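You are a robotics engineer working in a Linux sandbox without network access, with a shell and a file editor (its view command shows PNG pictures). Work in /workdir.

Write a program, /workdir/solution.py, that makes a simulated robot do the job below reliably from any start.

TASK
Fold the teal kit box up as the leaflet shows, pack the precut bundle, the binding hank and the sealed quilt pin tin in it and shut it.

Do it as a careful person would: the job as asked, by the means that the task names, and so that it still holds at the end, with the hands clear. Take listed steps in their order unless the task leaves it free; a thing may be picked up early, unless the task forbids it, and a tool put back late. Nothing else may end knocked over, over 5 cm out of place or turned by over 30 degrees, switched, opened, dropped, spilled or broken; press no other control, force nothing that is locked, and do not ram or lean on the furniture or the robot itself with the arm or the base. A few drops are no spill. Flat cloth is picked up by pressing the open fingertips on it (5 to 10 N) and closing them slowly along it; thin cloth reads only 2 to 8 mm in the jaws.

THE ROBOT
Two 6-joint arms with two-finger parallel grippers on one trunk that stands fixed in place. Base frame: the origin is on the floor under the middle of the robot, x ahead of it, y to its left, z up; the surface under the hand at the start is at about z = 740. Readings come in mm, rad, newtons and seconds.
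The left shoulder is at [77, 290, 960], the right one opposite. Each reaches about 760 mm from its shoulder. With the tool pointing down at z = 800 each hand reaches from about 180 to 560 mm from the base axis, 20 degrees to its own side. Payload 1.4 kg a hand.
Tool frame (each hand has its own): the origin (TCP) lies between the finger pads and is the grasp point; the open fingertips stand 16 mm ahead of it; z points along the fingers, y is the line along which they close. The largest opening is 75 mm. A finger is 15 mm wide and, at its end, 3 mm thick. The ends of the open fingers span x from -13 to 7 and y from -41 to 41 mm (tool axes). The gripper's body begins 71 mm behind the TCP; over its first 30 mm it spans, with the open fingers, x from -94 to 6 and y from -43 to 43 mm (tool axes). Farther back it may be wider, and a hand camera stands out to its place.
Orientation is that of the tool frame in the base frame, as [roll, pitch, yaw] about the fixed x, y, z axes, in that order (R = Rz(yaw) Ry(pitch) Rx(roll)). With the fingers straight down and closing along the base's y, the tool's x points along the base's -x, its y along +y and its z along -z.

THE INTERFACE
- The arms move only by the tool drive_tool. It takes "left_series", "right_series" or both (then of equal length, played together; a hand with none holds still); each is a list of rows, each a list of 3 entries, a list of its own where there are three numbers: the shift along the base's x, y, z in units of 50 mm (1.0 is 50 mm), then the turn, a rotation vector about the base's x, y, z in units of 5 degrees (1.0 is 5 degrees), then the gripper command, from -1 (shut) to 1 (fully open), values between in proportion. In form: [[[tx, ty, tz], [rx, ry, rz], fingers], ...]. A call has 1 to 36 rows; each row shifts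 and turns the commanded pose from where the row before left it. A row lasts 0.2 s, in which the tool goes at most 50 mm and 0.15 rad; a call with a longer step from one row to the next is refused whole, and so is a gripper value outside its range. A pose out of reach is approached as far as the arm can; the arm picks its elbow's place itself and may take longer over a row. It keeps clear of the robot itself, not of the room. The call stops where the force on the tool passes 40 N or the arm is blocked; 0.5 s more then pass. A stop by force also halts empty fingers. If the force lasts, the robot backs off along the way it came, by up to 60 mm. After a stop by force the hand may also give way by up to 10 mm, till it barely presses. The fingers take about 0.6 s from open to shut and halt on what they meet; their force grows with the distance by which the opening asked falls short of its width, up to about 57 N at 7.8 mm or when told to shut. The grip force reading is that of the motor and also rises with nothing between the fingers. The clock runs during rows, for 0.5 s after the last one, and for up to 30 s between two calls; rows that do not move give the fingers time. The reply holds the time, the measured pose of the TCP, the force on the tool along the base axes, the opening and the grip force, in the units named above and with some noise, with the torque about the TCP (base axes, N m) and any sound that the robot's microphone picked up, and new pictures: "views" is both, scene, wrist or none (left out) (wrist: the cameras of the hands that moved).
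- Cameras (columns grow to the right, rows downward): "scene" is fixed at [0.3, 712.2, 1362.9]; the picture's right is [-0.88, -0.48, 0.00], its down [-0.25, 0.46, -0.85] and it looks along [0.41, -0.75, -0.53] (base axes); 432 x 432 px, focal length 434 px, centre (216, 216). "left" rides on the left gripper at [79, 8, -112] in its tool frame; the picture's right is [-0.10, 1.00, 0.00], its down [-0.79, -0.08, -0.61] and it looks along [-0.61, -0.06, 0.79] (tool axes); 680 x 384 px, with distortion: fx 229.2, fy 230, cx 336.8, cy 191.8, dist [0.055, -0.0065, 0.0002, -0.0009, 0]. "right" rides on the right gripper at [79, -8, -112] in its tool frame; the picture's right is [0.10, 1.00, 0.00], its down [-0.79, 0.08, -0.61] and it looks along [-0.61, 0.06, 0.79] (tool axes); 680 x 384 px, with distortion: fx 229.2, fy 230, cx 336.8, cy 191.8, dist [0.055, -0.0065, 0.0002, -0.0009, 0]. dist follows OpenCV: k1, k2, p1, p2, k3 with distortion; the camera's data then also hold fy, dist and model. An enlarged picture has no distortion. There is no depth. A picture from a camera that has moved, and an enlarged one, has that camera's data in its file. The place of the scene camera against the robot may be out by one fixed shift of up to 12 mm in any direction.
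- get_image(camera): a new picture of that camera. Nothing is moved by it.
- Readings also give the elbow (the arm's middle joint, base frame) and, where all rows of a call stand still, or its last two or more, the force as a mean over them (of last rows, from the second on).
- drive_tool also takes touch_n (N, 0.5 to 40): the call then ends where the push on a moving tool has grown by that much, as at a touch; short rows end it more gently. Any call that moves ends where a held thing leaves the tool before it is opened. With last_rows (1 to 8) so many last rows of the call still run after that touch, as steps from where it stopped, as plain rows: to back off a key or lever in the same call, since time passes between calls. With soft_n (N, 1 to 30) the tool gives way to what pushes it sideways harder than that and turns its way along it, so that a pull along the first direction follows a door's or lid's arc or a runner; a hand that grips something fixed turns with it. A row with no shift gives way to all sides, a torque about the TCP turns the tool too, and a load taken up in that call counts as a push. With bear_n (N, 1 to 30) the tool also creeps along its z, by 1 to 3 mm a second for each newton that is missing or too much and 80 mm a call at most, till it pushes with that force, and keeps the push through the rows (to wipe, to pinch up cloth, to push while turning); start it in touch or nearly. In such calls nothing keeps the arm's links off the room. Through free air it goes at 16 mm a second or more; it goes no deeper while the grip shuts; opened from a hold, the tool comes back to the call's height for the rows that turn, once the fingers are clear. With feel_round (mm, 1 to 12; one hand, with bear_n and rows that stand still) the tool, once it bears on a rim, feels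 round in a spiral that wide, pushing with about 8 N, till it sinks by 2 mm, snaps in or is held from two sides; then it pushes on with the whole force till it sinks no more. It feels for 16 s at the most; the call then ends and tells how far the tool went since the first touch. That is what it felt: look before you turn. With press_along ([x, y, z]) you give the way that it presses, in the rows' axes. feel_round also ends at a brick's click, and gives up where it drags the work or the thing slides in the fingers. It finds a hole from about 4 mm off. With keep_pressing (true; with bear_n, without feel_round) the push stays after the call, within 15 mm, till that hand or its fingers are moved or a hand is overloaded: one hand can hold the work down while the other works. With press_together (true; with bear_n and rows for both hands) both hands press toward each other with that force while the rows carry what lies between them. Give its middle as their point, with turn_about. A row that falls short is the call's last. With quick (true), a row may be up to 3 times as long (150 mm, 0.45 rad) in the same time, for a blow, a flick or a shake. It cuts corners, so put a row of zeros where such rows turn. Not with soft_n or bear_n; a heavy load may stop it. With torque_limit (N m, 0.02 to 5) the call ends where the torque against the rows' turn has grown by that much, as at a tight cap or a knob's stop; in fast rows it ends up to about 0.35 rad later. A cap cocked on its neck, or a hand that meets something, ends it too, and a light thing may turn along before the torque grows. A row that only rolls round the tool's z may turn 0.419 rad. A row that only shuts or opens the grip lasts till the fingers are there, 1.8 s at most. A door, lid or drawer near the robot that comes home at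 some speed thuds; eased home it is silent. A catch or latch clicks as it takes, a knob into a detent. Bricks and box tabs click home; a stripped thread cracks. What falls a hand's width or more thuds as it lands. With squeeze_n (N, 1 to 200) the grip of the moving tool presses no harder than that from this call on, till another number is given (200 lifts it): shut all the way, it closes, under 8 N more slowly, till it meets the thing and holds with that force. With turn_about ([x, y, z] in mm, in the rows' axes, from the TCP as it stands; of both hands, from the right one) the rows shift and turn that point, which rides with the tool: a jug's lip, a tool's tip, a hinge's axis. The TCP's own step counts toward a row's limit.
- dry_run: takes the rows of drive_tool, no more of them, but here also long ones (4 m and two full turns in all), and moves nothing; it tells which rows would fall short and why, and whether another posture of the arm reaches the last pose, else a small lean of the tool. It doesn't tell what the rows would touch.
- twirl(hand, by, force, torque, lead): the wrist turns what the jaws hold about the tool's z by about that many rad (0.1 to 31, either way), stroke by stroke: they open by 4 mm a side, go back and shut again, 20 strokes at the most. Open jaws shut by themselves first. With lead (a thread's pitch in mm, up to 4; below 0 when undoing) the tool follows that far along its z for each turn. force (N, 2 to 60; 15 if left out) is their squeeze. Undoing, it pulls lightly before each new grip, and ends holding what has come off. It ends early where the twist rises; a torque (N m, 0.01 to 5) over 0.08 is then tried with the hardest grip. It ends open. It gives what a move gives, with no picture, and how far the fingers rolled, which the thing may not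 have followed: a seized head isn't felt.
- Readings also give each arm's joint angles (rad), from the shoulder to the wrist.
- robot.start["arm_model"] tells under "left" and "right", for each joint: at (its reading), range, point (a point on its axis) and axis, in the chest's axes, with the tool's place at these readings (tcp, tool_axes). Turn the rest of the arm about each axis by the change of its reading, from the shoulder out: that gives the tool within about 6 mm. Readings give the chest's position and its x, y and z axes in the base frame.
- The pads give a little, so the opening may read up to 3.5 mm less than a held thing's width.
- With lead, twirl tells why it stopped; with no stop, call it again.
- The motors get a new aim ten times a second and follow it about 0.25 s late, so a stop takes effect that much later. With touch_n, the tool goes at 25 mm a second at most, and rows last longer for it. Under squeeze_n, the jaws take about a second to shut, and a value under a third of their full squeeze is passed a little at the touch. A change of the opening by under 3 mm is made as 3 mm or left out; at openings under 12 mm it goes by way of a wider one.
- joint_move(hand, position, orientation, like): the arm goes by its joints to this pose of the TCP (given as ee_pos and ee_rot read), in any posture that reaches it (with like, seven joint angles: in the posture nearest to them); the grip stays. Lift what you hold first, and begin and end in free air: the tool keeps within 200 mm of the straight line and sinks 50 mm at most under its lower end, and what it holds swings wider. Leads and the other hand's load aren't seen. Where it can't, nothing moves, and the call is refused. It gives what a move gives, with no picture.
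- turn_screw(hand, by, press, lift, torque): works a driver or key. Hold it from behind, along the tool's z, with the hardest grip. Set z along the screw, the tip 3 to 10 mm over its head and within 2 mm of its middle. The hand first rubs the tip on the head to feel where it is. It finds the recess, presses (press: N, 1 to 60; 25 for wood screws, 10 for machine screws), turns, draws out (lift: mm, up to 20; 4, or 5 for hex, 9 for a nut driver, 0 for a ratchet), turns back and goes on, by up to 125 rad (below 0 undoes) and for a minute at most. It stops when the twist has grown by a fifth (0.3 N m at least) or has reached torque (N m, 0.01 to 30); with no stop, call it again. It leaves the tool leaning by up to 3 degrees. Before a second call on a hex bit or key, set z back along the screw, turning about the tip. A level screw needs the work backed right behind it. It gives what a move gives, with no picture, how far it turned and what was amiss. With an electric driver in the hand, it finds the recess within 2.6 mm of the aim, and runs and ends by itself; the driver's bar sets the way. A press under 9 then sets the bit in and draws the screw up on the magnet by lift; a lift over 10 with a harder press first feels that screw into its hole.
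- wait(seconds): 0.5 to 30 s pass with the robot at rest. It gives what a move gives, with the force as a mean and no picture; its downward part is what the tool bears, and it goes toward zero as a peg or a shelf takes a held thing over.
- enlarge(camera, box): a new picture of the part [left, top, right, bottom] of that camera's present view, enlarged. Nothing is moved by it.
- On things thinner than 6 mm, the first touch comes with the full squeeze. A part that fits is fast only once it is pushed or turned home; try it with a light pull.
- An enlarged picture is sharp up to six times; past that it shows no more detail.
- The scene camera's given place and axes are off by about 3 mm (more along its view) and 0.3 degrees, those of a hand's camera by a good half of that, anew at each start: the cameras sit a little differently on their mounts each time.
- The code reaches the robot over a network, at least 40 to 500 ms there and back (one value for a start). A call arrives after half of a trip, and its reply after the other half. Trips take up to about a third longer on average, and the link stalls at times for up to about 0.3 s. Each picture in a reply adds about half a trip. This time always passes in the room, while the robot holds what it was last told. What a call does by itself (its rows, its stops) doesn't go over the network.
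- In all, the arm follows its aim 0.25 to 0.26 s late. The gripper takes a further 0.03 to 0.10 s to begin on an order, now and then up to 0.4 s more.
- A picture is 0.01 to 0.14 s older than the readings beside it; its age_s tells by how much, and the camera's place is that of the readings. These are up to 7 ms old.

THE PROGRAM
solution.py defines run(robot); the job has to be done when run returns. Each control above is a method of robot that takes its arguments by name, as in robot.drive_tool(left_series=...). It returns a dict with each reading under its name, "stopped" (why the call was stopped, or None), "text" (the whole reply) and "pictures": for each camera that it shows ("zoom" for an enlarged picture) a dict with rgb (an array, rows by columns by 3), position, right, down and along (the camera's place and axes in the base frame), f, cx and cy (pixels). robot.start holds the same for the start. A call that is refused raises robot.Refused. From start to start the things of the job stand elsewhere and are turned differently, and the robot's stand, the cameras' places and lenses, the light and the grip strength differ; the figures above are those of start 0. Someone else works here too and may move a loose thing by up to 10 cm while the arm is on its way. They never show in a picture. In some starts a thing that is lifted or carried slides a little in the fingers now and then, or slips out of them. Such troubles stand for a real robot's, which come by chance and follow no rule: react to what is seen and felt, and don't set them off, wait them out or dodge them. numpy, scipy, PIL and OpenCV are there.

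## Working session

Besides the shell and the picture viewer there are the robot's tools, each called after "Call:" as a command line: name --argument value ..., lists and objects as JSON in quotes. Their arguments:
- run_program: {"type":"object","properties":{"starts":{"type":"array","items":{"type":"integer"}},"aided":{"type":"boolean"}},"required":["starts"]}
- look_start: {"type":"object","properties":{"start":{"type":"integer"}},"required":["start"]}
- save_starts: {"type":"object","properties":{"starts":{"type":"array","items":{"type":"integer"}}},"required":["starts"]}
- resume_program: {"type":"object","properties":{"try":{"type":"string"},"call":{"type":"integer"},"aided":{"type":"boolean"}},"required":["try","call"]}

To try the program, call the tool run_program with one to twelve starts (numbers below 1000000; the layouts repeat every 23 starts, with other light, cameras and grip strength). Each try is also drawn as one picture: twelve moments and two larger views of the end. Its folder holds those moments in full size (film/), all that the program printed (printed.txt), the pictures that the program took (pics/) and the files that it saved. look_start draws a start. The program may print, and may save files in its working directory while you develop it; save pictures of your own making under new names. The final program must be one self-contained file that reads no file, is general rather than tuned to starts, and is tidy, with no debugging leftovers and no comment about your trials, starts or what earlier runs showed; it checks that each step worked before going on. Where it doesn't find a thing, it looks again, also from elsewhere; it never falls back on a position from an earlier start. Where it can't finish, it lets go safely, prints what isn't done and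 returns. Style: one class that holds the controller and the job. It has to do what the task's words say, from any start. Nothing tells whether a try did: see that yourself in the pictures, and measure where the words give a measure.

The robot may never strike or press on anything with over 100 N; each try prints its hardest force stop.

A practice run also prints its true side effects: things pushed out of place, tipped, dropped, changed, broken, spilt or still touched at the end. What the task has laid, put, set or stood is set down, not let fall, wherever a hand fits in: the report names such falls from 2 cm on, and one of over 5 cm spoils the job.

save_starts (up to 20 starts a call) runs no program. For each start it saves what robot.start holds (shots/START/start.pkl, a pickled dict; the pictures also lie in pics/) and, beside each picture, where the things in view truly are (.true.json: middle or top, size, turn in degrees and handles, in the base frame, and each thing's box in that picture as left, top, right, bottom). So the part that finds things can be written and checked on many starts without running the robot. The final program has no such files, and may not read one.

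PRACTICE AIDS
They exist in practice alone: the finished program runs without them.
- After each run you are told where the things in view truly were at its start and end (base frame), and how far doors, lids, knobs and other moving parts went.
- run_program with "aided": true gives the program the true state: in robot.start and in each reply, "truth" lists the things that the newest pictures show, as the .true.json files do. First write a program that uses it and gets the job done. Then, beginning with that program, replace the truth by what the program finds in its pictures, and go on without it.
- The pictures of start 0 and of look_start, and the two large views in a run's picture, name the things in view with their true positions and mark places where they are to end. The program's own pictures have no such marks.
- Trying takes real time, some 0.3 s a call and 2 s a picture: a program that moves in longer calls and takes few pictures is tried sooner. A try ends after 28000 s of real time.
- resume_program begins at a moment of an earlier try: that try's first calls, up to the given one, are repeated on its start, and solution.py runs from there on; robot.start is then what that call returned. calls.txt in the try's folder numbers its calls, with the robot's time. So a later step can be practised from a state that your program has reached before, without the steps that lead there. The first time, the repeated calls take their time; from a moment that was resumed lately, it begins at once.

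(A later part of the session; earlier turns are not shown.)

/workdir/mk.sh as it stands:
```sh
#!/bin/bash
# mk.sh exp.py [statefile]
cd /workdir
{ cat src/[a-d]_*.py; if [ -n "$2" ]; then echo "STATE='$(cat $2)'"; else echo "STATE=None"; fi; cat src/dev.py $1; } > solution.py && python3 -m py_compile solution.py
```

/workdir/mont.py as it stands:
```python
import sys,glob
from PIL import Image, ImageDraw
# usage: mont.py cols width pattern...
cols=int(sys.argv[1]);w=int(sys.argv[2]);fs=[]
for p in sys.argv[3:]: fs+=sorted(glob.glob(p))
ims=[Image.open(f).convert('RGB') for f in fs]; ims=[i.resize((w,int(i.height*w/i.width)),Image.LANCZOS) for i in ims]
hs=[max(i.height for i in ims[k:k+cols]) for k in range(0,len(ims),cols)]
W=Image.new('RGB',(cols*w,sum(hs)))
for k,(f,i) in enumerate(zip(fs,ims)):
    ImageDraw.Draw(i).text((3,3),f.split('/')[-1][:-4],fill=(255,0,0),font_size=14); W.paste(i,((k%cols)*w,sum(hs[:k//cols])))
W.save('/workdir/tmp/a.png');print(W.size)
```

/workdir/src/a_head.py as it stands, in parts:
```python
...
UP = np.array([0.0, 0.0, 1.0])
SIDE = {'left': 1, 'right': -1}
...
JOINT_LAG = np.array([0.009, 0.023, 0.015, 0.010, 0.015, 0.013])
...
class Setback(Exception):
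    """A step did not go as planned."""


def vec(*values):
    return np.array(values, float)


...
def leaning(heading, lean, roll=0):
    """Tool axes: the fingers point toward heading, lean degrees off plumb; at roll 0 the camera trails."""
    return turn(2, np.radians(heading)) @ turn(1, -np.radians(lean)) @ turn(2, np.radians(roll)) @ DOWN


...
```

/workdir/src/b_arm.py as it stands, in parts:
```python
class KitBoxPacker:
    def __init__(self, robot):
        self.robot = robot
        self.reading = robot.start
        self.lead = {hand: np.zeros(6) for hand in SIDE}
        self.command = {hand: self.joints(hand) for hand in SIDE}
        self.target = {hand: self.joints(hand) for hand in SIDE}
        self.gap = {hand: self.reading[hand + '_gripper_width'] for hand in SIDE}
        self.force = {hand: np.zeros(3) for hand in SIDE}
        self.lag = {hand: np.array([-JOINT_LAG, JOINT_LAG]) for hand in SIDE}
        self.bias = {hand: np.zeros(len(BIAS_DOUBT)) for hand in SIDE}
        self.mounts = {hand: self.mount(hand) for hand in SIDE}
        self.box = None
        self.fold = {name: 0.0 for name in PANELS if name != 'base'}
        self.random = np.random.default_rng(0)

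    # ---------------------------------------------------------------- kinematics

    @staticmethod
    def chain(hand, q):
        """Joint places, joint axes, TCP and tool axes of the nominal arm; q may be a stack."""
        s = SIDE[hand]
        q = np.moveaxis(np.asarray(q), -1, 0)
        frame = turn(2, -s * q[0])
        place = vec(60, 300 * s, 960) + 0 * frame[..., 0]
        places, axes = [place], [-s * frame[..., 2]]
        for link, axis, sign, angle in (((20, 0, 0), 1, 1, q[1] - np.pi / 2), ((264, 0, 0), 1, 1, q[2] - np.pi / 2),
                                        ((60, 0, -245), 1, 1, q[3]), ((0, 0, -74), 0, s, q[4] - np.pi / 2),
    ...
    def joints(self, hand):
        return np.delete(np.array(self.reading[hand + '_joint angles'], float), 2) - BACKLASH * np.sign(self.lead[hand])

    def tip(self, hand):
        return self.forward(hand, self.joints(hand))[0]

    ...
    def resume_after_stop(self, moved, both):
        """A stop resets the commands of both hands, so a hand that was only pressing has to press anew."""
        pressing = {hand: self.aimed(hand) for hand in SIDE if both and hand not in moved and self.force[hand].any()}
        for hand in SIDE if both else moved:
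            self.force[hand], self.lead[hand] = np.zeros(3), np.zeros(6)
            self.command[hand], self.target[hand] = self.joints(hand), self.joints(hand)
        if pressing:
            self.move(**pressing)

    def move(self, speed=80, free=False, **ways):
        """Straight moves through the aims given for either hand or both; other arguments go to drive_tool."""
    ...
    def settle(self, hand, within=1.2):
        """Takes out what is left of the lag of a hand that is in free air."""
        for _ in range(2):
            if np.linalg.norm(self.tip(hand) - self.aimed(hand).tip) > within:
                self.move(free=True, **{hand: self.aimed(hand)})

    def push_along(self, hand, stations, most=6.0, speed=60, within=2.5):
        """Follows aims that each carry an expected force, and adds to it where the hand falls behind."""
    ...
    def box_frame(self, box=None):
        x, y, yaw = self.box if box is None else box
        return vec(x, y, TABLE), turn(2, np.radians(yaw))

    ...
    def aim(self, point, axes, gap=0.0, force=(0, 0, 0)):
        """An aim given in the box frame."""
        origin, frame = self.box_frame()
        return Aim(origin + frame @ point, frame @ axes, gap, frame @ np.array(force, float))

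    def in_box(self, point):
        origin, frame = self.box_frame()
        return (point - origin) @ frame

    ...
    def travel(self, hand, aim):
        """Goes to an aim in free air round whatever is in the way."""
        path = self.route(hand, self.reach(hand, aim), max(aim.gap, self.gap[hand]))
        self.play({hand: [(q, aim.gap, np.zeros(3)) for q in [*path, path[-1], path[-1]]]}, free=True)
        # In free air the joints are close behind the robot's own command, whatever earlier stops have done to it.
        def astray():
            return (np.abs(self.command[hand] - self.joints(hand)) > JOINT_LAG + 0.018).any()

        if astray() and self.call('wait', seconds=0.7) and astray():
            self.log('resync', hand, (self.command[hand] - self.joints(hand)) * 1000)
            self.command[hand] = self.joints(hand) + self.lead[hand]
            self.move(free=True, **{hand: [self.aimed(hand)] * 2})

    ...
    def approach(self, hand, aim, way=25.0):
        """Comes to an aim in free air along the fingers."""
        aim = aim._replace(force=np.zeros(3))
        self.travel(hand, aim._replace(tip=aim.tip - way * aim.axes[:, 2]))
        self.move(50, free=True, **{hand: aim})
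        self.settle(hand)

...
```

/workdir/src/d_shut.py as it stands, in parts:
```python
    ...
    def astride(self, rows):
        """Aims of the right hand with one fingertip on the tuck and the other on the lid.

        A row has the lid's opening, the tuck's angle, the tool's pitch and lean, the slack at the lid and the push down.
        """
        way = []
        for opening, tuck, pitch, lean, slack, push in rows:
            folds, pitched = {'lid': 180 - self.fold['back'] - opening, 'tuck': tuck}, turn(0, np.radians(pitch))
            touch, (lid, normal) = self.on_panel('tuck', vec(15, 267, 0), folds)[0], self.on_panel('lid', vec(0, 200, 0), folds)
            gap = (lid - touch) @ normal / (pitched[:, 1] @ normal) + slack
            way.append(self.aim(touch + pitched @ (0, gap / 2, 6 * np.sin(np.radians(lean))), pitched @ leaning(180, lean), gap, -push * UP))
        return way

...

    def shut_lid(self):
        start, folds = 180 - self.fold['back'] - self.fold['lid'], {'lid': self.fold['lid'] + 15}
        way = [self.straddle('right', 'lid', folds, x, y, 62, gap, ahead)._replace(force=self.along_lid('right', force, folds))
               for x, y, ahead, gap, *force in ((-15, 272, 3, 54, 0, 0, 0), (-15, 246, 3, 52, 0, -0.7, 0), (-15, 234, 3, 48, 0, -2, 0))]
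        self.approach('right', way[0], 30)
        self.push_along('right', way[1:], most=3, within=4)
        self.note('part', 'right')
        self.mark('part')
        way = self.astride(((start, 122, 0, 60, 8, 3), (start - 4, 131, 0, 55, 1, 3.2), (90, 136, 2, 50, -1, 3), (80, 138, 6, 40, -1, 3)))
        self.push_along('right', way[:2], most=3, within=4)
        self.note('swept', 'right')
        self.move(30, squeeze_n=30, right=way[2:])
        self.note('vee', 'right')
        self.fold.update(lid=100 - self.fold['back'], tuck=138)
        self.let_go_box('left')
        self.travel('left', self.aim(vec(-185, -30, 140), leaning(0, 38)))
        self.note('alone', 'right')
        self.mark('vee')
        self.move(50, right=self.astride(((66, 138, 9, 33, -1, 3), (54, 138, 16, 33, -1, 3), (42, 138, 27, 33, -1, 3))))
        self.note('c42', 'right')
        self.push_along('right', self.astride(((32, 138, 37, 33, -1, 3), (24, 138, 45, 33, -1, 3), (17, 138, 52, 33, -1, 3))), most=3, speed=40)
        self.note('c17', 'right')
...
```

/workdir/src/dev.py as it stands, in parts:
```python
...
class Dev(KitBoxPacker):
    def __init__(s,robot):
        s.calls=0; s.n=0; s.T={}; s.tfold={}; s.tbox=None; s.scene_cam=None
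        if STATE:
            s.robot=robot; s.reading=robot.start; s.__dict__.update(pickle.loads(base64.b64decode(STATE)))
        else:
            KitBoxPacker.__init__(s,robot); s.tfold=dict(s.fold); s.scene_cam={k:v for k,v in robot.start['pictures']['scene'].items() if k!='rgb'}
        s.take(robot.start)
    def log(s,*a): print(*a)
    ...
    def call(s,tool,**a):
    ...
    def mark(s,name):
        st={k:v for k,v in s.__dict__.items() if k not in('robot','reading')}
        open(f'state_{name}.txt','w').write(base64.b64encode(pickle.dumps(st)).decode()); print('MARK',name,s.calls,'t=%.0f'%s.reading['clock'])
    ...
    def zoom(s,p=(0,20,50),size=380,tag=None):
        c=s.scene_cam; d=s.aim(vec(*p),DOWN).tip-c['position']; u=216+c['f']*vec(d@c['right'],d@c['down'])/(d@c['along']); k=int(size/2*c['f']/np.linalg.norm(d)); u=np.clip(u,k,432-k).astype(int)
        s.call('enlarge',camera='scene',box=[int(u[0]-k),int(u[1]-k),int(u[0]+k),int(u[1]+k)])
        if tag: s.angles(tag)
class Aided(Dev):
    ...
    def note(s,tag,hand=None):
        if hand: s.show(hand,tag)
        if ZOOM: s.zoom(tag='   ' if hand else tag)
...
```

Call:
resume_program --try "061_start19" --call 545 --aided true

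```text
start 19: the program ran to its end; ended at 954 s after 66 calls; force stops 0; side effects: kit box front is still touched; picture: runs/071_start19/film.png
truly, at the start (base frame, mm): teal kit box middle [463.0, -45.0, 741.0], turned -81.0 degrees; precut bundle middle [567.0, -341.0, 749.0], turned 65.0 degrees; teal kit box inside top [466.0, -44.0, 743.0], turned -81.0 degrees; binding hank middle [555.0, 411.0, 748.0], turned -178.0 degrees; sealed quilt pin tin middle [630.0, -224.0, 748.0], turned -167.0 degrees; teal kit box left front ear middle [357.0, 61.0, 741.0], turned to -0.0 degrees (shut 90.0, open 0.0); teal kit box left wall top middle [437.0, 113.0, 741.0], turned to 0.0 degrees (shut 90.0, open 0.0); teal kit box left inner wall middle [432.0, 144.0, 741.0], turned to 0.0 degrees (shut 90.0, open 0.0); teal kit box left outer wall middle [442.0, 81.0, 741.0], turned to -0.0 degrees (shut 90.0, open 0.0); teal kit box right front ear middle [396.0, -178.0, 741.0], turned to -0.0 degrees (shut 90.0, open 0.0); teal kit box front wall middle [376.0, -59.0, 741.0], turned to 0.0 degrees (shut 90.0, open 0.0); teal kit box left back ear middle [529.0, 88.0, 741.0], turned to 0.0 degrees (shut 90.0, open 0.0); teal kit box right outer wall middle [483.0, -171.0, 741.0], turned to -0.0 degrees (shut 90.0, open 0.0); teal kit box right wall top middle [488.0, -203.0, 741.0], turned to 0.0 degrees (shut 90.0, open 0.0); teal kit box right inner wall middle [493.0, -234.0, 741.0], turned to 0.0 degrees (shut 90.0, open 0.0); teal kit box back wall middle [550.0, -31.0, 741.0], turned to -0.0 degrees (shut 90.0, open 0.0)
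truly, at the end (base frame, mm): teal kit box middle [421.0, -1.0, 742.0], turned -91.0 degrees; precut bundle middle [567.0, -341.0, 749.0], turned 65.0 degrees; binding hank middle [555.0, 411.0, 748.0], turned -178.0 degrees; sealed quilt pin tin middle [630.0, -224.0, 748.0], turned -167.0 degrees; teal kit box front wall middle [361.0, 0.0, 770.0], turned to 89.4 degrees (shut 90.0, open 0.0); teal kit box tuck flap middle [469.0, -2.0, 925.0], turned to 73.8 degrees (shut 90.0, open 0.0); teal kit box left inner wall middle [422.0, 90.0, 773.0], turned to 99.2 degrees (shut 90.0, open 0.0); teal kit box left wall top middle [422.0, 94.0, 801.0], turned to 80.0 degrees (shut 90.0, open 0.0); teal kit box left outer wall middle [423.0, 97.0, 772.0], turned to 89.6 degrees (shut 90.0, open 0.0); teal kit box lid middle [485.0, -3.0, 858.0], turned to -8.9 degrees (shut 90.0, open 0.0); teal kit box right lid wing middle [462.0, -88.0, 862.0], turned to 93.7 degrees (shut 90.0, open 0.0); teal kit box back wall middle [479.0, -3.0, 773.0], turned to 90.8 degrees (shut 90.0, open 0.0); teal kit box left lid wing middle [466.0, 84.0, 862.0], turned to 92.8 degrees (shut 90.0, open 0.0); teal kit box right inner wall middle [418.0, -93.0, 772.0], turned to 91.2 degrees (shut 90.0, open 0.0); teal kit box right wall top middle [417.0, -96.0, 801.0], turned to 88.1 degrees (shut 90.0, open 0.0); leaflet middle [897.0, 25.0, 873.0], turned -92.0 degrees
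truly, parts that move: teal kit box left front ear turns from 90 (shut) to 0 (open) degrees: -0 at the start, -0 to -0 on the way, -0 at the end; teal kit box left wall top turns from 90 (shut) to 0 (open) degrees: 0 at the start, 0 to 80 on the way, 80 at the end; teal kit box left inner wall turns from 90 (shut) to 0 (open) degrees: 0 at the start, 0 to 99.2 on the way, 99.2 at the end; teal kit box left outer wall turns from 90 (shut) to 0 (open) degrees: -0 at the start, -0 to 89.6 on the way, 89.6 at the end; teal kit box right front ear turns from 90 (shut) to 0 (open) degrees: -0 at the start, -0 to -0 on the way, -0 at the end; teal kit box front wall turns from 90 (shut) to 0 (open) degrees: 0 at the start, 0 to 89.6 on the way, 89.4 at the end; teal kit box left back ear turns from 90 (shut) to 0 (open) degrees: 0 at the start, 0 to 89.5 on the way, 89.5 at the end; teal kit box right outer wall turns from 90 (shut) to 0 (open) degrees: -0 at the start, -0 to -0 on the way, -0 at the end
resync right [ -5.5  48.3 -64.4  36.2 -13.9 -11.8]
54 54 y=55 z=191 lid=-13 tuck=74 | y=60 z=176 lid=-1 tuck=75 | y=66 z=175 lid=-5 tuck=75 free -13.9 73.8
49 49 y=51 z=187 lid=-9 tuck=77 | y=52 z=175 lid=2 tuck=74 | y=57 z=175 lid=-1 tuck=74 free -10.5 73.8
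59 59 y=60 z=184 lid=-10 tuck=74 | y=65 z=175 lid=-5 tuck=74 | y=78 z=174 lid=-11 tuck=74 free -10.6 73.8
64 64 y=63 z=184 lid=-10 tuck=74 | y=68 z=175 lid=-5 tuck=74 | y=77 z=175 lid=-11 tuck=74 free -10.5 73.7
49 59 y=54 z=182 lid=-5 tuck=74 | y=58 z=175 lid=-1 tuck=74 | y=67 z=175 lid=-6 tuck=74 free -10.4 73.8
54 46 y=55 z=184 lid=-7 tuck=74 | y=53 z=175 lid=2 tuck=74 | y=52 z=175 lid=3 tuck=74 free -8.9 73.8
```

```bash
cd /workdir; python3 - <<'E'
s=open('src/d_shut.py').read()
k=s.index('    def shut_lid'); l=s.index("        self.fold.update(lid=100")
s=s[:k]+'''    def shut_lid(self):
        start, tuck = 180 - self.fold['back'] - self.fold['lid'], self.fold['tuck']
        way = self.astride(((start - 2, tuck, 0, 50, 22, 0.3), (start - 8, tuck + 2, 0, 50, 20, 1), (start - 13, tuck + 8, 0, 50, 18, 1.8),
                            (start - 14, 97, 0, 50, 15, 2.8), (start - 14, 111, 0, 50, 10, 3.5), (87, 124, 0, 50, 2, 4),
                            (83, 132, 2, 46, -1, 5), (78, 137, 5, 40, -1, 5.5)))
        self.approach('right', way[0]._replace(tip=way[0].tip + 18 * UP + 4 * self.box_frame()[1][:, 1]), 30)
        self.push_along('right', way[:3], most=2, within=4)
        self.note('lead', 'right')
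        self.push_along('right', way[3:5], most=3, within=3)
        self.note('part', 'right')
        self.push_along('right', way[5:], most=4, speed=30, within=2)
        self.note('vee', 'right')
'''+s[l:].replace('138, ','137, ').replace("(66, 137, 9, 33, -1, 3), (54, 137, 16, 33, -1, 3)","(66, 137, 9, 33, -1, 4.5), (54, 137, 16, 33, -1, 3.5)")
s=s.replace("vec(15, 267, 0)","vec(22, 272, 0)")
open('src/d_shut.py','w').write(s)
E
cat > src/e1.py <<'E'
def run(robot):
    global TRACE; TRACE=False
    d=Aided(robot); d.fold.update(d.tfold)
    d.shut_lid(); d.mark('shut')
E
./mk.sh src/e1.py runs/061_start19/state_t1.txt && python3 dry.py | tail -3
```

```text
mark held
mark shut
dry ok
```

Call:
resume_program --try "061_start19" --call 545 --aided true

```text
start 19: the program crashed; ended at 917 s after 21 calls; force stops 0; side effects: kit box front is still touched; kit box lid is still touched; kit box flap is still touched; picture: runs/072_start19/film.png
truly, at the start (base frame, mm): teal kit box middle [463.0, -45.0, 741.0], turned -81.0 degrees; precut bundle middle [567.0, -341.0, 749.0], turned 65.0 degrees; teal kit box inside top [466.0, -44.0, 743.0], turned -81.0 degrees; binding hank middle [555.0, 411.0, 748.0], turned -178.0 degrees; sealed quilt pin tin middle [630.0, -224.0, 748.0], turned -167.0 degrees; teal kit box left front ear middle [357.0, 61.0, 741.0], turned to -0.0 degrees (shut 90.0, open 0.0); teal kit box left wall top middle [437.0, 113.0, 741.0], turned to 0.0 degrees (shut 90.0, open 0.0); teal kit box left inner wall middle [432.0, 144.0, 741.0], turned to 0.0 degrees (shut 90.0, open 0.0); teal kit box left outer wall middle [442.0, 81.0, 741.0], turned to -0.0 degrees (shut 90.0, open 0.0); teal kit box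 right front ear middle [396.0, -178.0, 741.0], turned to -0.0 degrees (shut 90.0, open 0.0); teal kit box front wall middle [376.0, -59.0, 741.0], turned to 0.0 degrees (shut 90.0, open 0.0); teal kit box left back ear middle [529.0, 88.0, 741.0], turned to 0.0 degrees (shut 90.0, open 0.0); teal kit box right outer wall middle [483.0, -171.0, 741.0], turned to -0.0 degrees (shut 90.0, open 0.0); teal kit box right wall top middle [488.0, -203.0, 741.0], turned to 0.0 degrees (shut 90.0, open 0.0); teal kit box right inner wall middle [493.0, -234.0, 741.0], turned to 0.0 degrees (shut 90.0, open 0.0); teal kit box back wall middle [550.0, -31.0, 741.0], turned to -0.0 degrees (shut 90.0, open 0.0)
truly, at the end (base frame, mm): teal kit box middle [420.0, -1.0, 742.0], turned -91.0 degrees; precut bundle middle [567.0, -341.0, 749.0], turned 65.0 degrees; binding hank middle [555.0, 411.0, 748.0], turned -178.0 degrees; sealed quilt pin tin middle [630.0, -224.0, 748.0], turned -167.0 degrees; teal kit box tuck flap middle [478.0, -3.0, 930.0], turned to 57.2 degrees (shut 90.0, open 0.0); teal kit box left front ear middle [389.0, 94.0, 770.0], turned to 89.5 degrees (shut 90.0, open 0.0); teal kit box front wall middle [361.0, 0.0, 770.0], turned to 88.8 degrees (shut 90.0, open 0.0); teal kit box left inner wall middle [422.0, 90.0, 772.0], turned to 99.2 degrees (shut 90.0, open 0.0); teal kit box left wall top middle [423.0, 94.0, 800.0], turned to 80.0 degrees (shut 90.0, open 0.0); teal kit box left outer wall middle [423.0, 97.0, 771.0], turned to 89.6 degrees (shut 90.0, open 0.0); teal kit box lid middle [488.0, -3.0, 856.0], turned to -10.9 degrees (shut 90.0, open 0.0); teal kit box right lid wing middle [465.0, -88.0, 861.0], turned to 93.7 degrees (shut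 90.0, open 0.0); teal kit box left back ear middle [455.0, 93.0, 769.0], turned to 89.5 degrees (shut 90.0, open 0.0); teal kit box left lid wing middle [469.0, 83.0, 861.0], turned to 92.8 degrees (shut 90.0, open 0.0); teal kit box back wall middle [479.0, -3.0, 771.0], turned to 91.3 degrees (shut 90.0, open 0.0); teal kit box right wall top middle [418.0, -97.0, 800.0], turned to 88.1 degrees (shut 90.0, open 0.0)
truly, parts that move: teal kit box left front ear turns from 90 (shut) to 0 (open) degrees: -0 at the start, -0 to 89.5 on the way, 89.5 at the end; teal kit box left wall top turns from 90 (shut) to 0 (open) degrees: 0 at the start, 0 to 80 on the way, 80 at the end; teal kit box left inner wall turns from 90 (shut) to 0 (open) degrees: 0 at the start, 0 to 99.2 on the way, 99.2 at the end; teal kit box left outer wall turns from 90 (shut) to 0 (open) degrees: -0 at the start, -0 to 89.6 on the way, 89.6 at the end; teal kit box right front ear turns from 90 (shut) to 0 (open) degrees: -0 at the start, -0 to -0 on the way, -0 at the end; teal kit box front wall turns from 90 (shut) to 0 (open) degrees: 0 at the start, 0 to 89 on the way, 88.8 at the end; teal kit box left back ear turns from 90 (shut) to 0 (open) degrees: 0 at the start, 0 to 89.5 on the way, 89.5 at the end; teal kit box right outer wall turns from 90 (shut) to 0 (open) degrees: -0 at the start, -0 to -0 on the way, -0 at the end
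resync right [ -5.3  42.4 -54.2  24.8 -18.2 -11.7]
lead r p=[ 22.6  49.7 184.7] err=[ 1.7  0.5 -2.4] F=[ 0.   0.  -1.2] w=59.5
    [421.  -2. -91.]  front=89 back=91 lid=-15 tuck=74 lfe=90? lbe=90 lw=93 lo=90 lt=80 li=99 rfe=90? rbe=90? rw=94 ro=90? rt=88 ri=91?
part r p=[ 22.3  59.1 170.6] err=[ 8.  24.8  4.9] F=[ 0.   0.  -6.5] w=50.0
    [421.  -2. -91.]  lid=-17
  >> ['stopped in row 2 (right hand): the held thing left the tool; the commanded pose is now the measured one']
Traceback (most recent call last):
  File "solution.py", line 1257, in run
    d.shut_lid(); d.mark('shut')
    ~~~~~~~~~~^^
  File "solution.py", line 1161, in shut_lid
    self.push_along('right', way[5:], most=4, speed=30, within=2)
    ~~~~~~~~~~~~~~~^^^^^^^^^^^^^^^^^^^^^^^^^^^^^^^^^^^^^^^^^^^^^^
  File "solution.py", line 337, in push_along
    self.move(speed, **{hand: aim._replace(tip=aim.tip + offset, force=aim.force + extra * way)})
    ~~~~~~~~~^^^^^^^^^^^^^^^^^^^^^^^^^^^^^^^^^^^^^^^^^^^^^^^^^^^^^^^^^^^^^^^^^^^^^^^^^^^^^^^^^^^^
  File "solution.py", line 318, in move
    self.play(paths, free, **options)
    ~~~~~~~~~^^^^^^^^^^^^^^^^^^^^^^^^
  File "solution.py", line 288, in play
    raise Setback(f'a move was cut short ({reply["stopped"] or "out of reach"})')
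<run_path>.Setback: a move was cut short (stopped in row 2 (right hand): the held thing left the tool; the commanded pose is now the measured one)
```

```bash
cd /workdir && python3 mont.py 4 400 runs/072_start19/p*.png runs/071_start19/p12[0145]*.png runs/070_start19/p120*.png; sed -n '546,570p' runs/072_start19/calls.txt
```

```text
(1600, 800)
546 895.8 s drive_tool
547 897.1 s wait
548 898.2 s drive_tool
549 899.6 s drive_tool
550 900.4 s drive_tool
551 901.2 s drive_tool
552 902.3 s drive_tool
553 903.8 s drive_tool
554 904.9 s drive_tool
555 905.7 s drive_tool
556 905.8 s enlarge
557 907.0 s drive_tool
558 907.8 s drive_tool
559 908.6 s drive_tool
560 909.5 s drive_tool
561 910.3 s drive_tool
562 910.4 s enlarge
563 911.8 s drive_tool
564 913.6 s drive_tool
565 915.2 s drive_tool
566 916.6 s drive_tool
```

View /workdir/tmp/a.png

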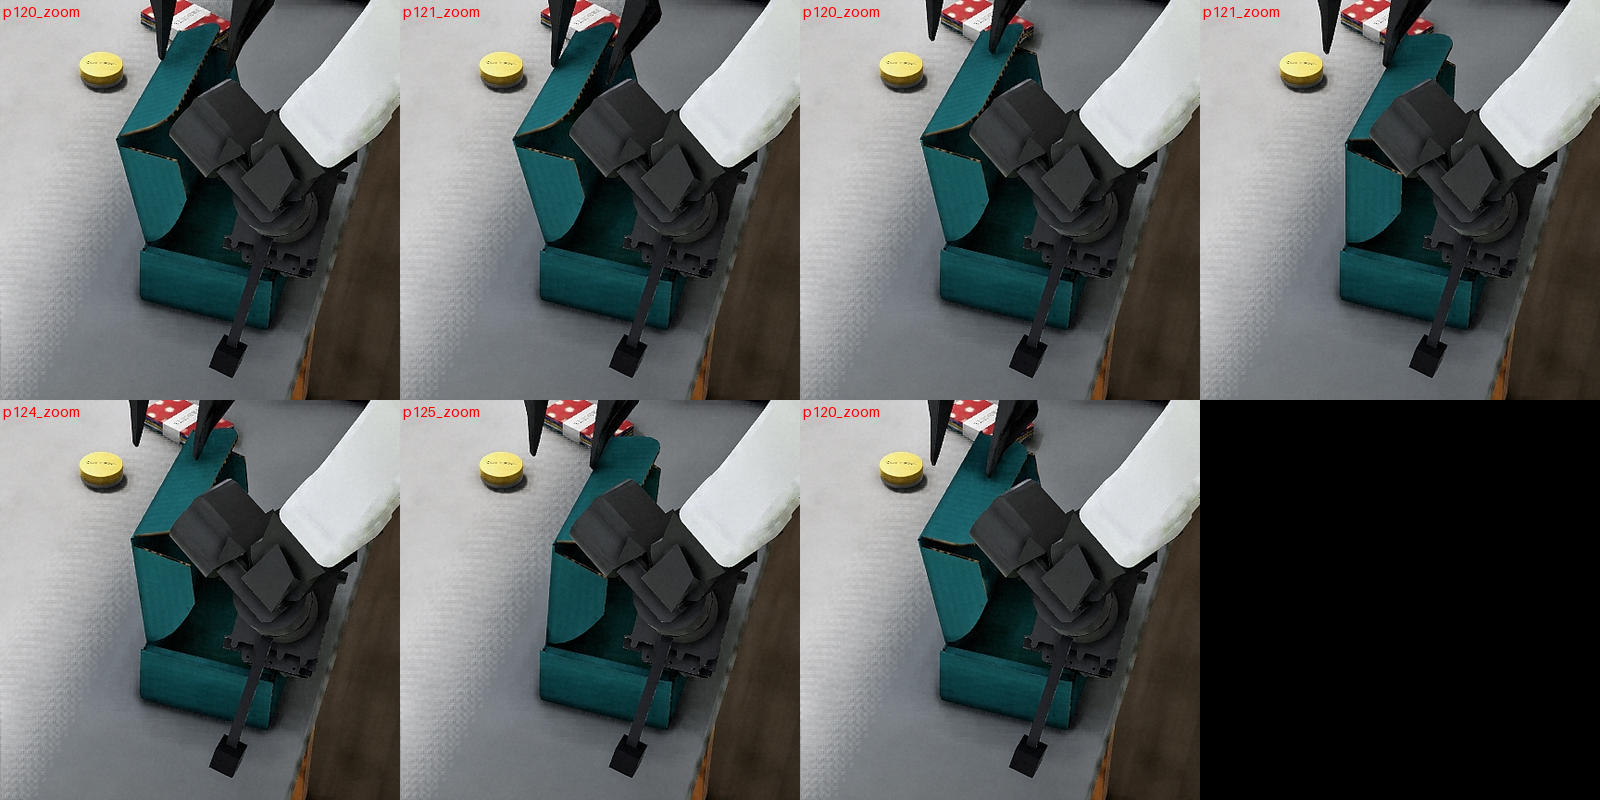

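```bash
cd /workdir && cat > src/e1.py <<'E'
def run(robot):
    global TRACE; TRACE=False
    self=d=Aided(robot); d.fold.update(d.tfold)
    def at(y,z,f=0,lean=64): return self.aim(vec(15,y+27,z+6*np.sin(np.radians(lean))),leaning(180,lean),54,-f*UP)
    if not getattr(d,'DRY',0):
        h='right'; print('before',(d.command[h]-d.joints(h))*1000, d.reading['clock'])
        _,_,tcp,ax=d.chain(h,d.command[h]); r=d.call('joint_move',hand=h,position=tcp.tolist(),orientation=Rotation.from_matrix(ax).as_euler('xyz').tolist(),like=np.insert(d.command[h],2,0).tolist())
        print('after',(d.command[h]-d.joints(h))*1000, d.reading['clock'],[l for l in r['text'].split('\n') if not l.startswith(('left','right','truth','chest'))])
    first=True
    for y0,y1,l in ((54,54,64),(48,48,64),(60,60,64),(66,66,64),(60,50,64),(54,54,58),(54,54,70)):
        if first: self.approach('right',at(y0,215),30); first=False
        else: self.move(60,free=True,right=at(y0,215,0,l)); d.settle('right')
        out=[]
        for z,t,f in ((184,.2,1),(174,.6,2),(166,1,2.8)):
            self.move(30,right=at(y0+(y1-y0)*t,z,f,l)); d.zoom()
            p=d.in_box(d.tip('right')); out.append(f"y={p[1]-27:.0f} z={p[2]-5.4:.0f} lid={d.tfold['lid']:.0f} tuck={d.tfold['tuck']:.0f}")
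        self.move(60,right=[at(y1,180,0,l),at(y0,215,0,l)]); d.zoom()
        print(y0,y1,l,' | '.join(out),'free',d.tfold['lid'],d.tfold['tuck'])
E
./mk.sh src/e1.py runs/061_start19/state_t1.txt && python3 dry.py | tail -2
```

```text
54 54 70 y=54 z=184 lid=-15 tuck=73 | y=54 z=174 lid=-15 tuck=73 | y=54 z=166 lid=-15 tuck=73 free -14.9 73.1
dry ok
```

Call:
resume_program --try "061_start19" --call 545 --aided true

```text
start 19: the program ran to its end; ended at 965 s after 79 calls; force stops 0; side effects: kit box front is still touched; picture: runs/073_start19/film.png
truly, at the start (base frame, mm): teal kit box middle [463.0, -45.0, 741.0], turned -81.0 degrees; precut bundle middle [567.0, -341.0, 749.0], turned 65.0 degrees; teal kit box inside top [466.0, -44.0, 743.0], turned -81.0 degrees; binding hank middle [555.0, 411.0, 748.0], turned -178.0 degrees; sealed quilt pin tin middle [630.0, -224.0, 748.0], turned -167.0 degrees; teal kit box left front ear middle [357.0, 61.0, 741.0], turned to -0.0 degrees (shut 90.0, open 0.0); teal kit box left wall top middle [437.0, 113.0, 741.0], turned to 0.0 degrees (shut 90.0, open 0.0); teal kit box left inner wall middle [432.0, 144.0, 741.0], turned to 0.0 degrees (shut 90.0, open 0.0); teal kit box left outer wall middle [442.0, 81.0, 741.0], turned to -0.0 degrees (shut 90.0, open 0.0); teal kit box right front ear middle [396.0, -178.0, 741.0], turned to -0.0 degrees (shut 90.0, open 0.0); teal kit box front wall middle [376.0, -59.0, 741.0], turned to 0.0 degrees (shut 90.0, open 0.0); teal kit box left back ear middle [529.0, 88.0, 741.0], turned to 0.0 degrees (shut 90.0, open 0.0); teal kit box right outer wall middle [483.0, -171.0, 741.0], turned to -0.0 degrees (shut 90.0, open 0.0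); teal kit box right wall top middle [488.0, -203.0, 741.0], turned to 0.0 degrees (shut 90.0, open 0.0); teal kit box right inner wall middle [493.0, -234.0, 741.0], turned to 0.0 degrees (shut 90.0, open 0.0); teal kit box back wall middle [550.0, -31.0, 741.0], turned to -0.0 degrees (shut 90.0, open 0.0)
truly, at the end (base frame, mm): teal kit box middle [421.0, -1.0, 742.0], turned -91.0 degrees; precut bundle middle [567.0, -341.0, 749.0], turned 65.0 degrees; binding hank middle [555.0, 411.0, 748.0], turned -178.0 degrees; sealed quilt pin tin middle [630.0, -224.0, 748.0], turned -167.0 degrees; teal kit box tuck flap middle [499.0, -3.0, 924.0], turned to 70.2 degrees (shut 90.0, open 0.0); teal kit box front wall middle [361.0, 0.0, 770.0], turned to 88.7 degrees (shut 90.0, open 0.0); teal kit box left inner wall middle [423.0, 90.0, 772.0], turned to 99.2 degrees (shut 90.0, open 0.0); teal kit box left wall top middle [423.0, 94.0, 800.0], turned to 80.0 degrees (shut 90.0, open 0.0); teal kit box left outer wall middle [423.0, 97.0, 771.0], turned to 89.6 degrees (shut 90.0, open 0.0); teal kit box lid middle [499.0, -3.0, 854.0], turned to -20.8 degrees (shut 90.0, open 0.0); teal kit box right lid wing middle [477.0, -88.0, 862.0], turned to 93.7 degrees (shut 90.0, open 0.0); teal kit box back wall middle [480.0, -3.0, 771.0], turned to 90.3 degrees (shut 90.0, open 0.0); teal kit box left lid wing middle [482.0, 83.0, 862.0], turned to 92.8 degrees (shut 90.0, open 0.0); teal kit box right inner wall middle [418.0, -93.0, 771.0], turned to 91.2 degrees (shut 90.0, open 0.0); teal kit box right wall top middle [418.0, -96.0, 800.0], turned to 88.1 degrees (shut 90.0, open 0.0); leaflet middle [897.0, 25.0, 873.0], turned -92.0 degrees
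truly, parts that move: teal kit box left front ear turns from 90 (shut) to 0 (open) degrees: -0 at the start, -0 to -0 on the way, -0 at the end; teal kit box left wall top turns from 90 (shut) to 0 (open) degrees: 0 at the start, 0 to 80 on the way, 80 at the end; teal kit box left inner wall turns from 90 (shut) to 0 (open) degrees: 0 at the start, 0 to 99.2 on the way, 99.2 at the end; teal kit box left outer wall turns from 90 (shut) to 0 (open) degrees: -0 at the start, -0 to 89.6 on the way, 89.6 at the end; teal kit box right front ear turns from 90 (shut) to 0 (open) degrees: -0 at the start, -0 to -0 on the way, -0 at the end; teal kit box front wall turns from 90 (shut) to 0 (open) degrees: 0 at the start, 0 to 89 on the way, 88.7 at the end; teal kit box left back ear turns from 90 (shut) to 0 (open) degrees: 0 at the start, 0 to 89.5 on the way, 89.5 at the end; teal kit box right outer wall turns from 90 (shut) to 0 (open) degrees: -0 at the start, -0 to -0 on the way, -0 at the end
before [ 10.7 -16.6  10.7  21.3  13.    9.6] 887.7
after [ 10.7 -16.6   8.7  21.3  13.    9.6] 888.6 ['clock: 888.6']
54 54 64 y=55 z=183 lid=-12 tuck=84 | y=56 z=176 lid=-11 tuck=98 | y=53 z=159 lid=-21 tuck=123 free -20.2 73.7
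48 48 64 y=45 z=175 lid=-20 tuck=74 | y=44 z=160 lid=-20 tuck=74 | y=43 z=147 lid=-20 tuck=74 free -20.3 71.4
60 60 64 y=60 z=183 lid=-17 tuck=86 | y=63 z=177 lid=-11 tuck=92 | y=62 z=165 lid=-23 tuck=118 free -20.2 73.7
66 66 64 y=68 z=186 lid=-20 tuck=84 | y=70 z=177 lid=-13 tuck=90 | y=72 z=175 lid=-14 tuck=97 free -14.7 73.7
60 50 64 y=59 z=184 lid=-14 tuck=81 | y=54 z=175 lid=-10 tuck=97 | y=46 z=165 lid=-17 tuck=115 free -16.8 73.7
54 54 58 y=57 z=183 lid=-12 tuck=82 | y=59 z=176 lid=-8 tuck=94 | y=53 z=158 lid=-22 tuck=123 free -20.2 73.7
54 54 70 y=52 z=174 lid=-21 tuck=74 | y=51 z=157 lid=-21 tuck=74 | y=49 z=145 lid=-21 tuck=74 free -20.8 70.2
```

```bash
cd /workdir; python3 - <<'E'
s=open('src/d_shut.py').read()
k=s.index('    def shut_lid'); l=s.index("        self.fold.update(lid=100")
s=s[:k]+'''    def shut_lid(self):
        start, tuck = 180 - self.fold['back'] - self.fold['lid'], self.fold['tuck']
        way = self.astride(((start, tuck, 0, 62, 22, 0.5), (start - 2, 88, 0, 62, 18, 1.5), (start - 4, 104, 0, 62, 14, 2.5),
                            (start - 7, 118, 0, 60, 8, 3.2), (90, 128, 0, 53, 1, 4.2), (83, 133, 2, 46, -1, 5), (78, 137, 5, 40, -1, 5.5)))
        self.approach('right', way[0]._replace(tip=way[0].tip + 18 * UP), 30)
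        self.push_along('right', way[:4], most=3, speed=40, within=4)
        self.note('part', 'right')
        self.push_along('right', way[4:], most=4, speed=30, within=2)
        self.note('vee', 'right')
'''+s[l:]
s=s.replace("vec(22, 272, 0)","vec(22, 270, 0)")
open('src/d_shut.py','w').write(s)
s=open('src/a_head.py').read()
s=s.replace('''    """A step did not go as planned."""
''','''    """A step did not go as planned."""


class Slip(Setback):
    """A move ended early because something that was between the fingers has left them."""
''')
open('src/a_head.py','w').write(s)
s=open('src/b_arm.py').read()
s=s.replace('''                raise Setback(f'a move was cut short ({reply["stopped"] or "out of reach"})')''','''                reason = reply['stopped'] or 'out of reach'
                raise (Slip if 'left the tool' in reason else Setback)(f'a move was cut short ({reason})')''')
s=s.replace('''            self.move(speed, **{hand: aim._replace(tip=aim.tip + offset, force=aim.force + extra * way)})
''','''            with suppress(Slip):
                self.move(speed, **{hand: aim._replace(tip=aim.tip + offset, force=aim.force + extra * way)})
''')
i=s.index("        # In free air the joints are close"); j=s.index("    @staticmethod\n    def natural")
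s=s[:i]+'''        if (np.abs(self.command[hand] - self.joints(hand)) > JOINT_LAG + 0.015).any() or hand in self.adrift:
            self.log('resync', hand, (self.command[hand] - self.joints(hand)) * 1000)
            self.resume_exactly(hand)
            self.log('      ', hand, (self.command[hand] - self.joints(hand)) * 1000)

    def resume_exactly(self, hand):
        """Rows are relative, so stops leave the robot's own command a little off; this sets it anew, in free air."""
        _, _, tcp, axes = self.chain(hand, self.command[hand])
        with suppress(self.robot.Refused):
            self.call('joint_move', hand=hand, position=tcp.tolist(), like=np.insert(self.command[hand], 2, 0).tolist(),
                      orientation=Rotation.from_matrix(axes).as_euler('xyz').tolist())
            self.adrift.discard(hand)

'''+s[j:]
s=s.replace('''            self.command[hand], self.target[hand] = self.joints(hand), self.joints(hand)
''','''            self.command[hand], self.target[hand] = self.joints(hand), self.joints(hand)
            self.adrift.add(hand)
''')
s=s.replace("        self.box = None\n","        self.adrift = set()\n        self.box = None\n")
open('src/b_arm.py','w').write(s)
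s=open('src/dev.py').read()
s=s.replace("s.calls=0; s.n=0;","s.adrift=set(SIDE); s.calls=0; s.n=0;")
open('src/dev.py','w').write(s)
E
cat dry.py; cat > src/e1.py <<'E'
def run(robot):
    global TRACE; TRACE=False
    d=Aided(robot); d.fold.update(d.tfold)
    d.shut_lid(); d.mark('shut')
E
./mk.sh src/e1.py runs/061_start19/state_t1.txt && python3 dry.py | tail -3
```

```text
# runs solution.py without physics: checks reach and routes
import sys,pickle,os,numpy as np
os.makedirs('/workdir/tmp/dry',exist_ok=True); os.chdir('/workdir/tmp/dry')
G={'__name__':'x'}; exec(compile(open('/workdir/solution.py').read(),'solution.py','exec'),G); A=G['Aided']; K=G['KitBoxPacker']
V='-v' in sys.argv
def play(s,paths,free=False,**o):
    for h,p in paths.items():
        Q=np.array([x[0] for x in p]); room=min(s.joint_room(q) for q in Q); C=s.clearances(h,Q,max(x[1] for x in p)); C[:,1,s.spheres(h,Q[:1],0)[1]<30]=99; c=C.min((0,2)).round()
        s.target[h],s.gap[h],s.force[h]=p[-1]; s.command[h]=p[-1][0]
        if V or room<.08 or c[1:].min()<0: print('   ',sys._getframe(2).f_code.co_name,sys._getframe(2).f_lineno,h,len(p),s.in_box(s.tip(h)).round(),'room %.2f'%room,c)
A.play=play; A.joints=lambda s,h:s.target[h] if hasattr(s,'target') and h in s.target else np.delete(np.array(s.reading[h+'_joint angles'],float),2)
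A.look=lambda s,*a,**k:[]; A.note=lambda s,*a,**k:None; A.call=lambda s,*a,**k:s.reading; A.show=lambda *a:None; A.trace=lambda *a:None; A.angles=lambda *a:None; A.zoom=lambda *a,**k:None; A.mark=lambda s,n:print('mark',n); A.take=lambda *a:None; A.DRY=True
class R: start=pickle.load(open('/workdir/shots/19/start.pkl','rb'))
G['run'](R()); print('dry ok')
resync right [0. 0. 0. 0. 0. 0.]Traceback (most recent call last):
  File "/workdir/dry.py", line 14, in <module>
    G['run'](R()); print('dry ok')
    ~~~~~~~~^^^^^
  File "solution.py", line 1266, in run
    d.shut_lid(); d.mark('shut')
    ~~~~~~~~~~^^
  File "solution.py", line 1167, in shut_lid
    self.approach('right', way[0]._replace(tip=way[0].tip + 18 * UP), 30)
    ~~~~~~~~~~~~~^^^^^^^^^^^^^^^^^^^^^^^^^^^^^^^^^^^^^^^^^^^^^^^^^^^^^^^^
  File "solution.py", line 502, in approach
    self.travel(hand, aim._replace(tip=aim.tip - way * aim.axes[:, 2]))
    ~~~~~~~~~~~^^^^^^^^^^^^^^^^^^^^^^^^^^^^^^^^^^^^^^^^^^^^^^^^^^^^^^^^
  File "solution.py", line 479, in travel
    self.resume_exactly(hand)
    ~~~~~~~~~~~~~~~~~~~^^^^^^
  File "solution.py", line 485, in resume_exactly
    with suppress(self.robot.Refused):
                  ^^^^^^^^^^^^^^^^^^
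AttributeError: 'R' object has no attribute 'Refused'
```

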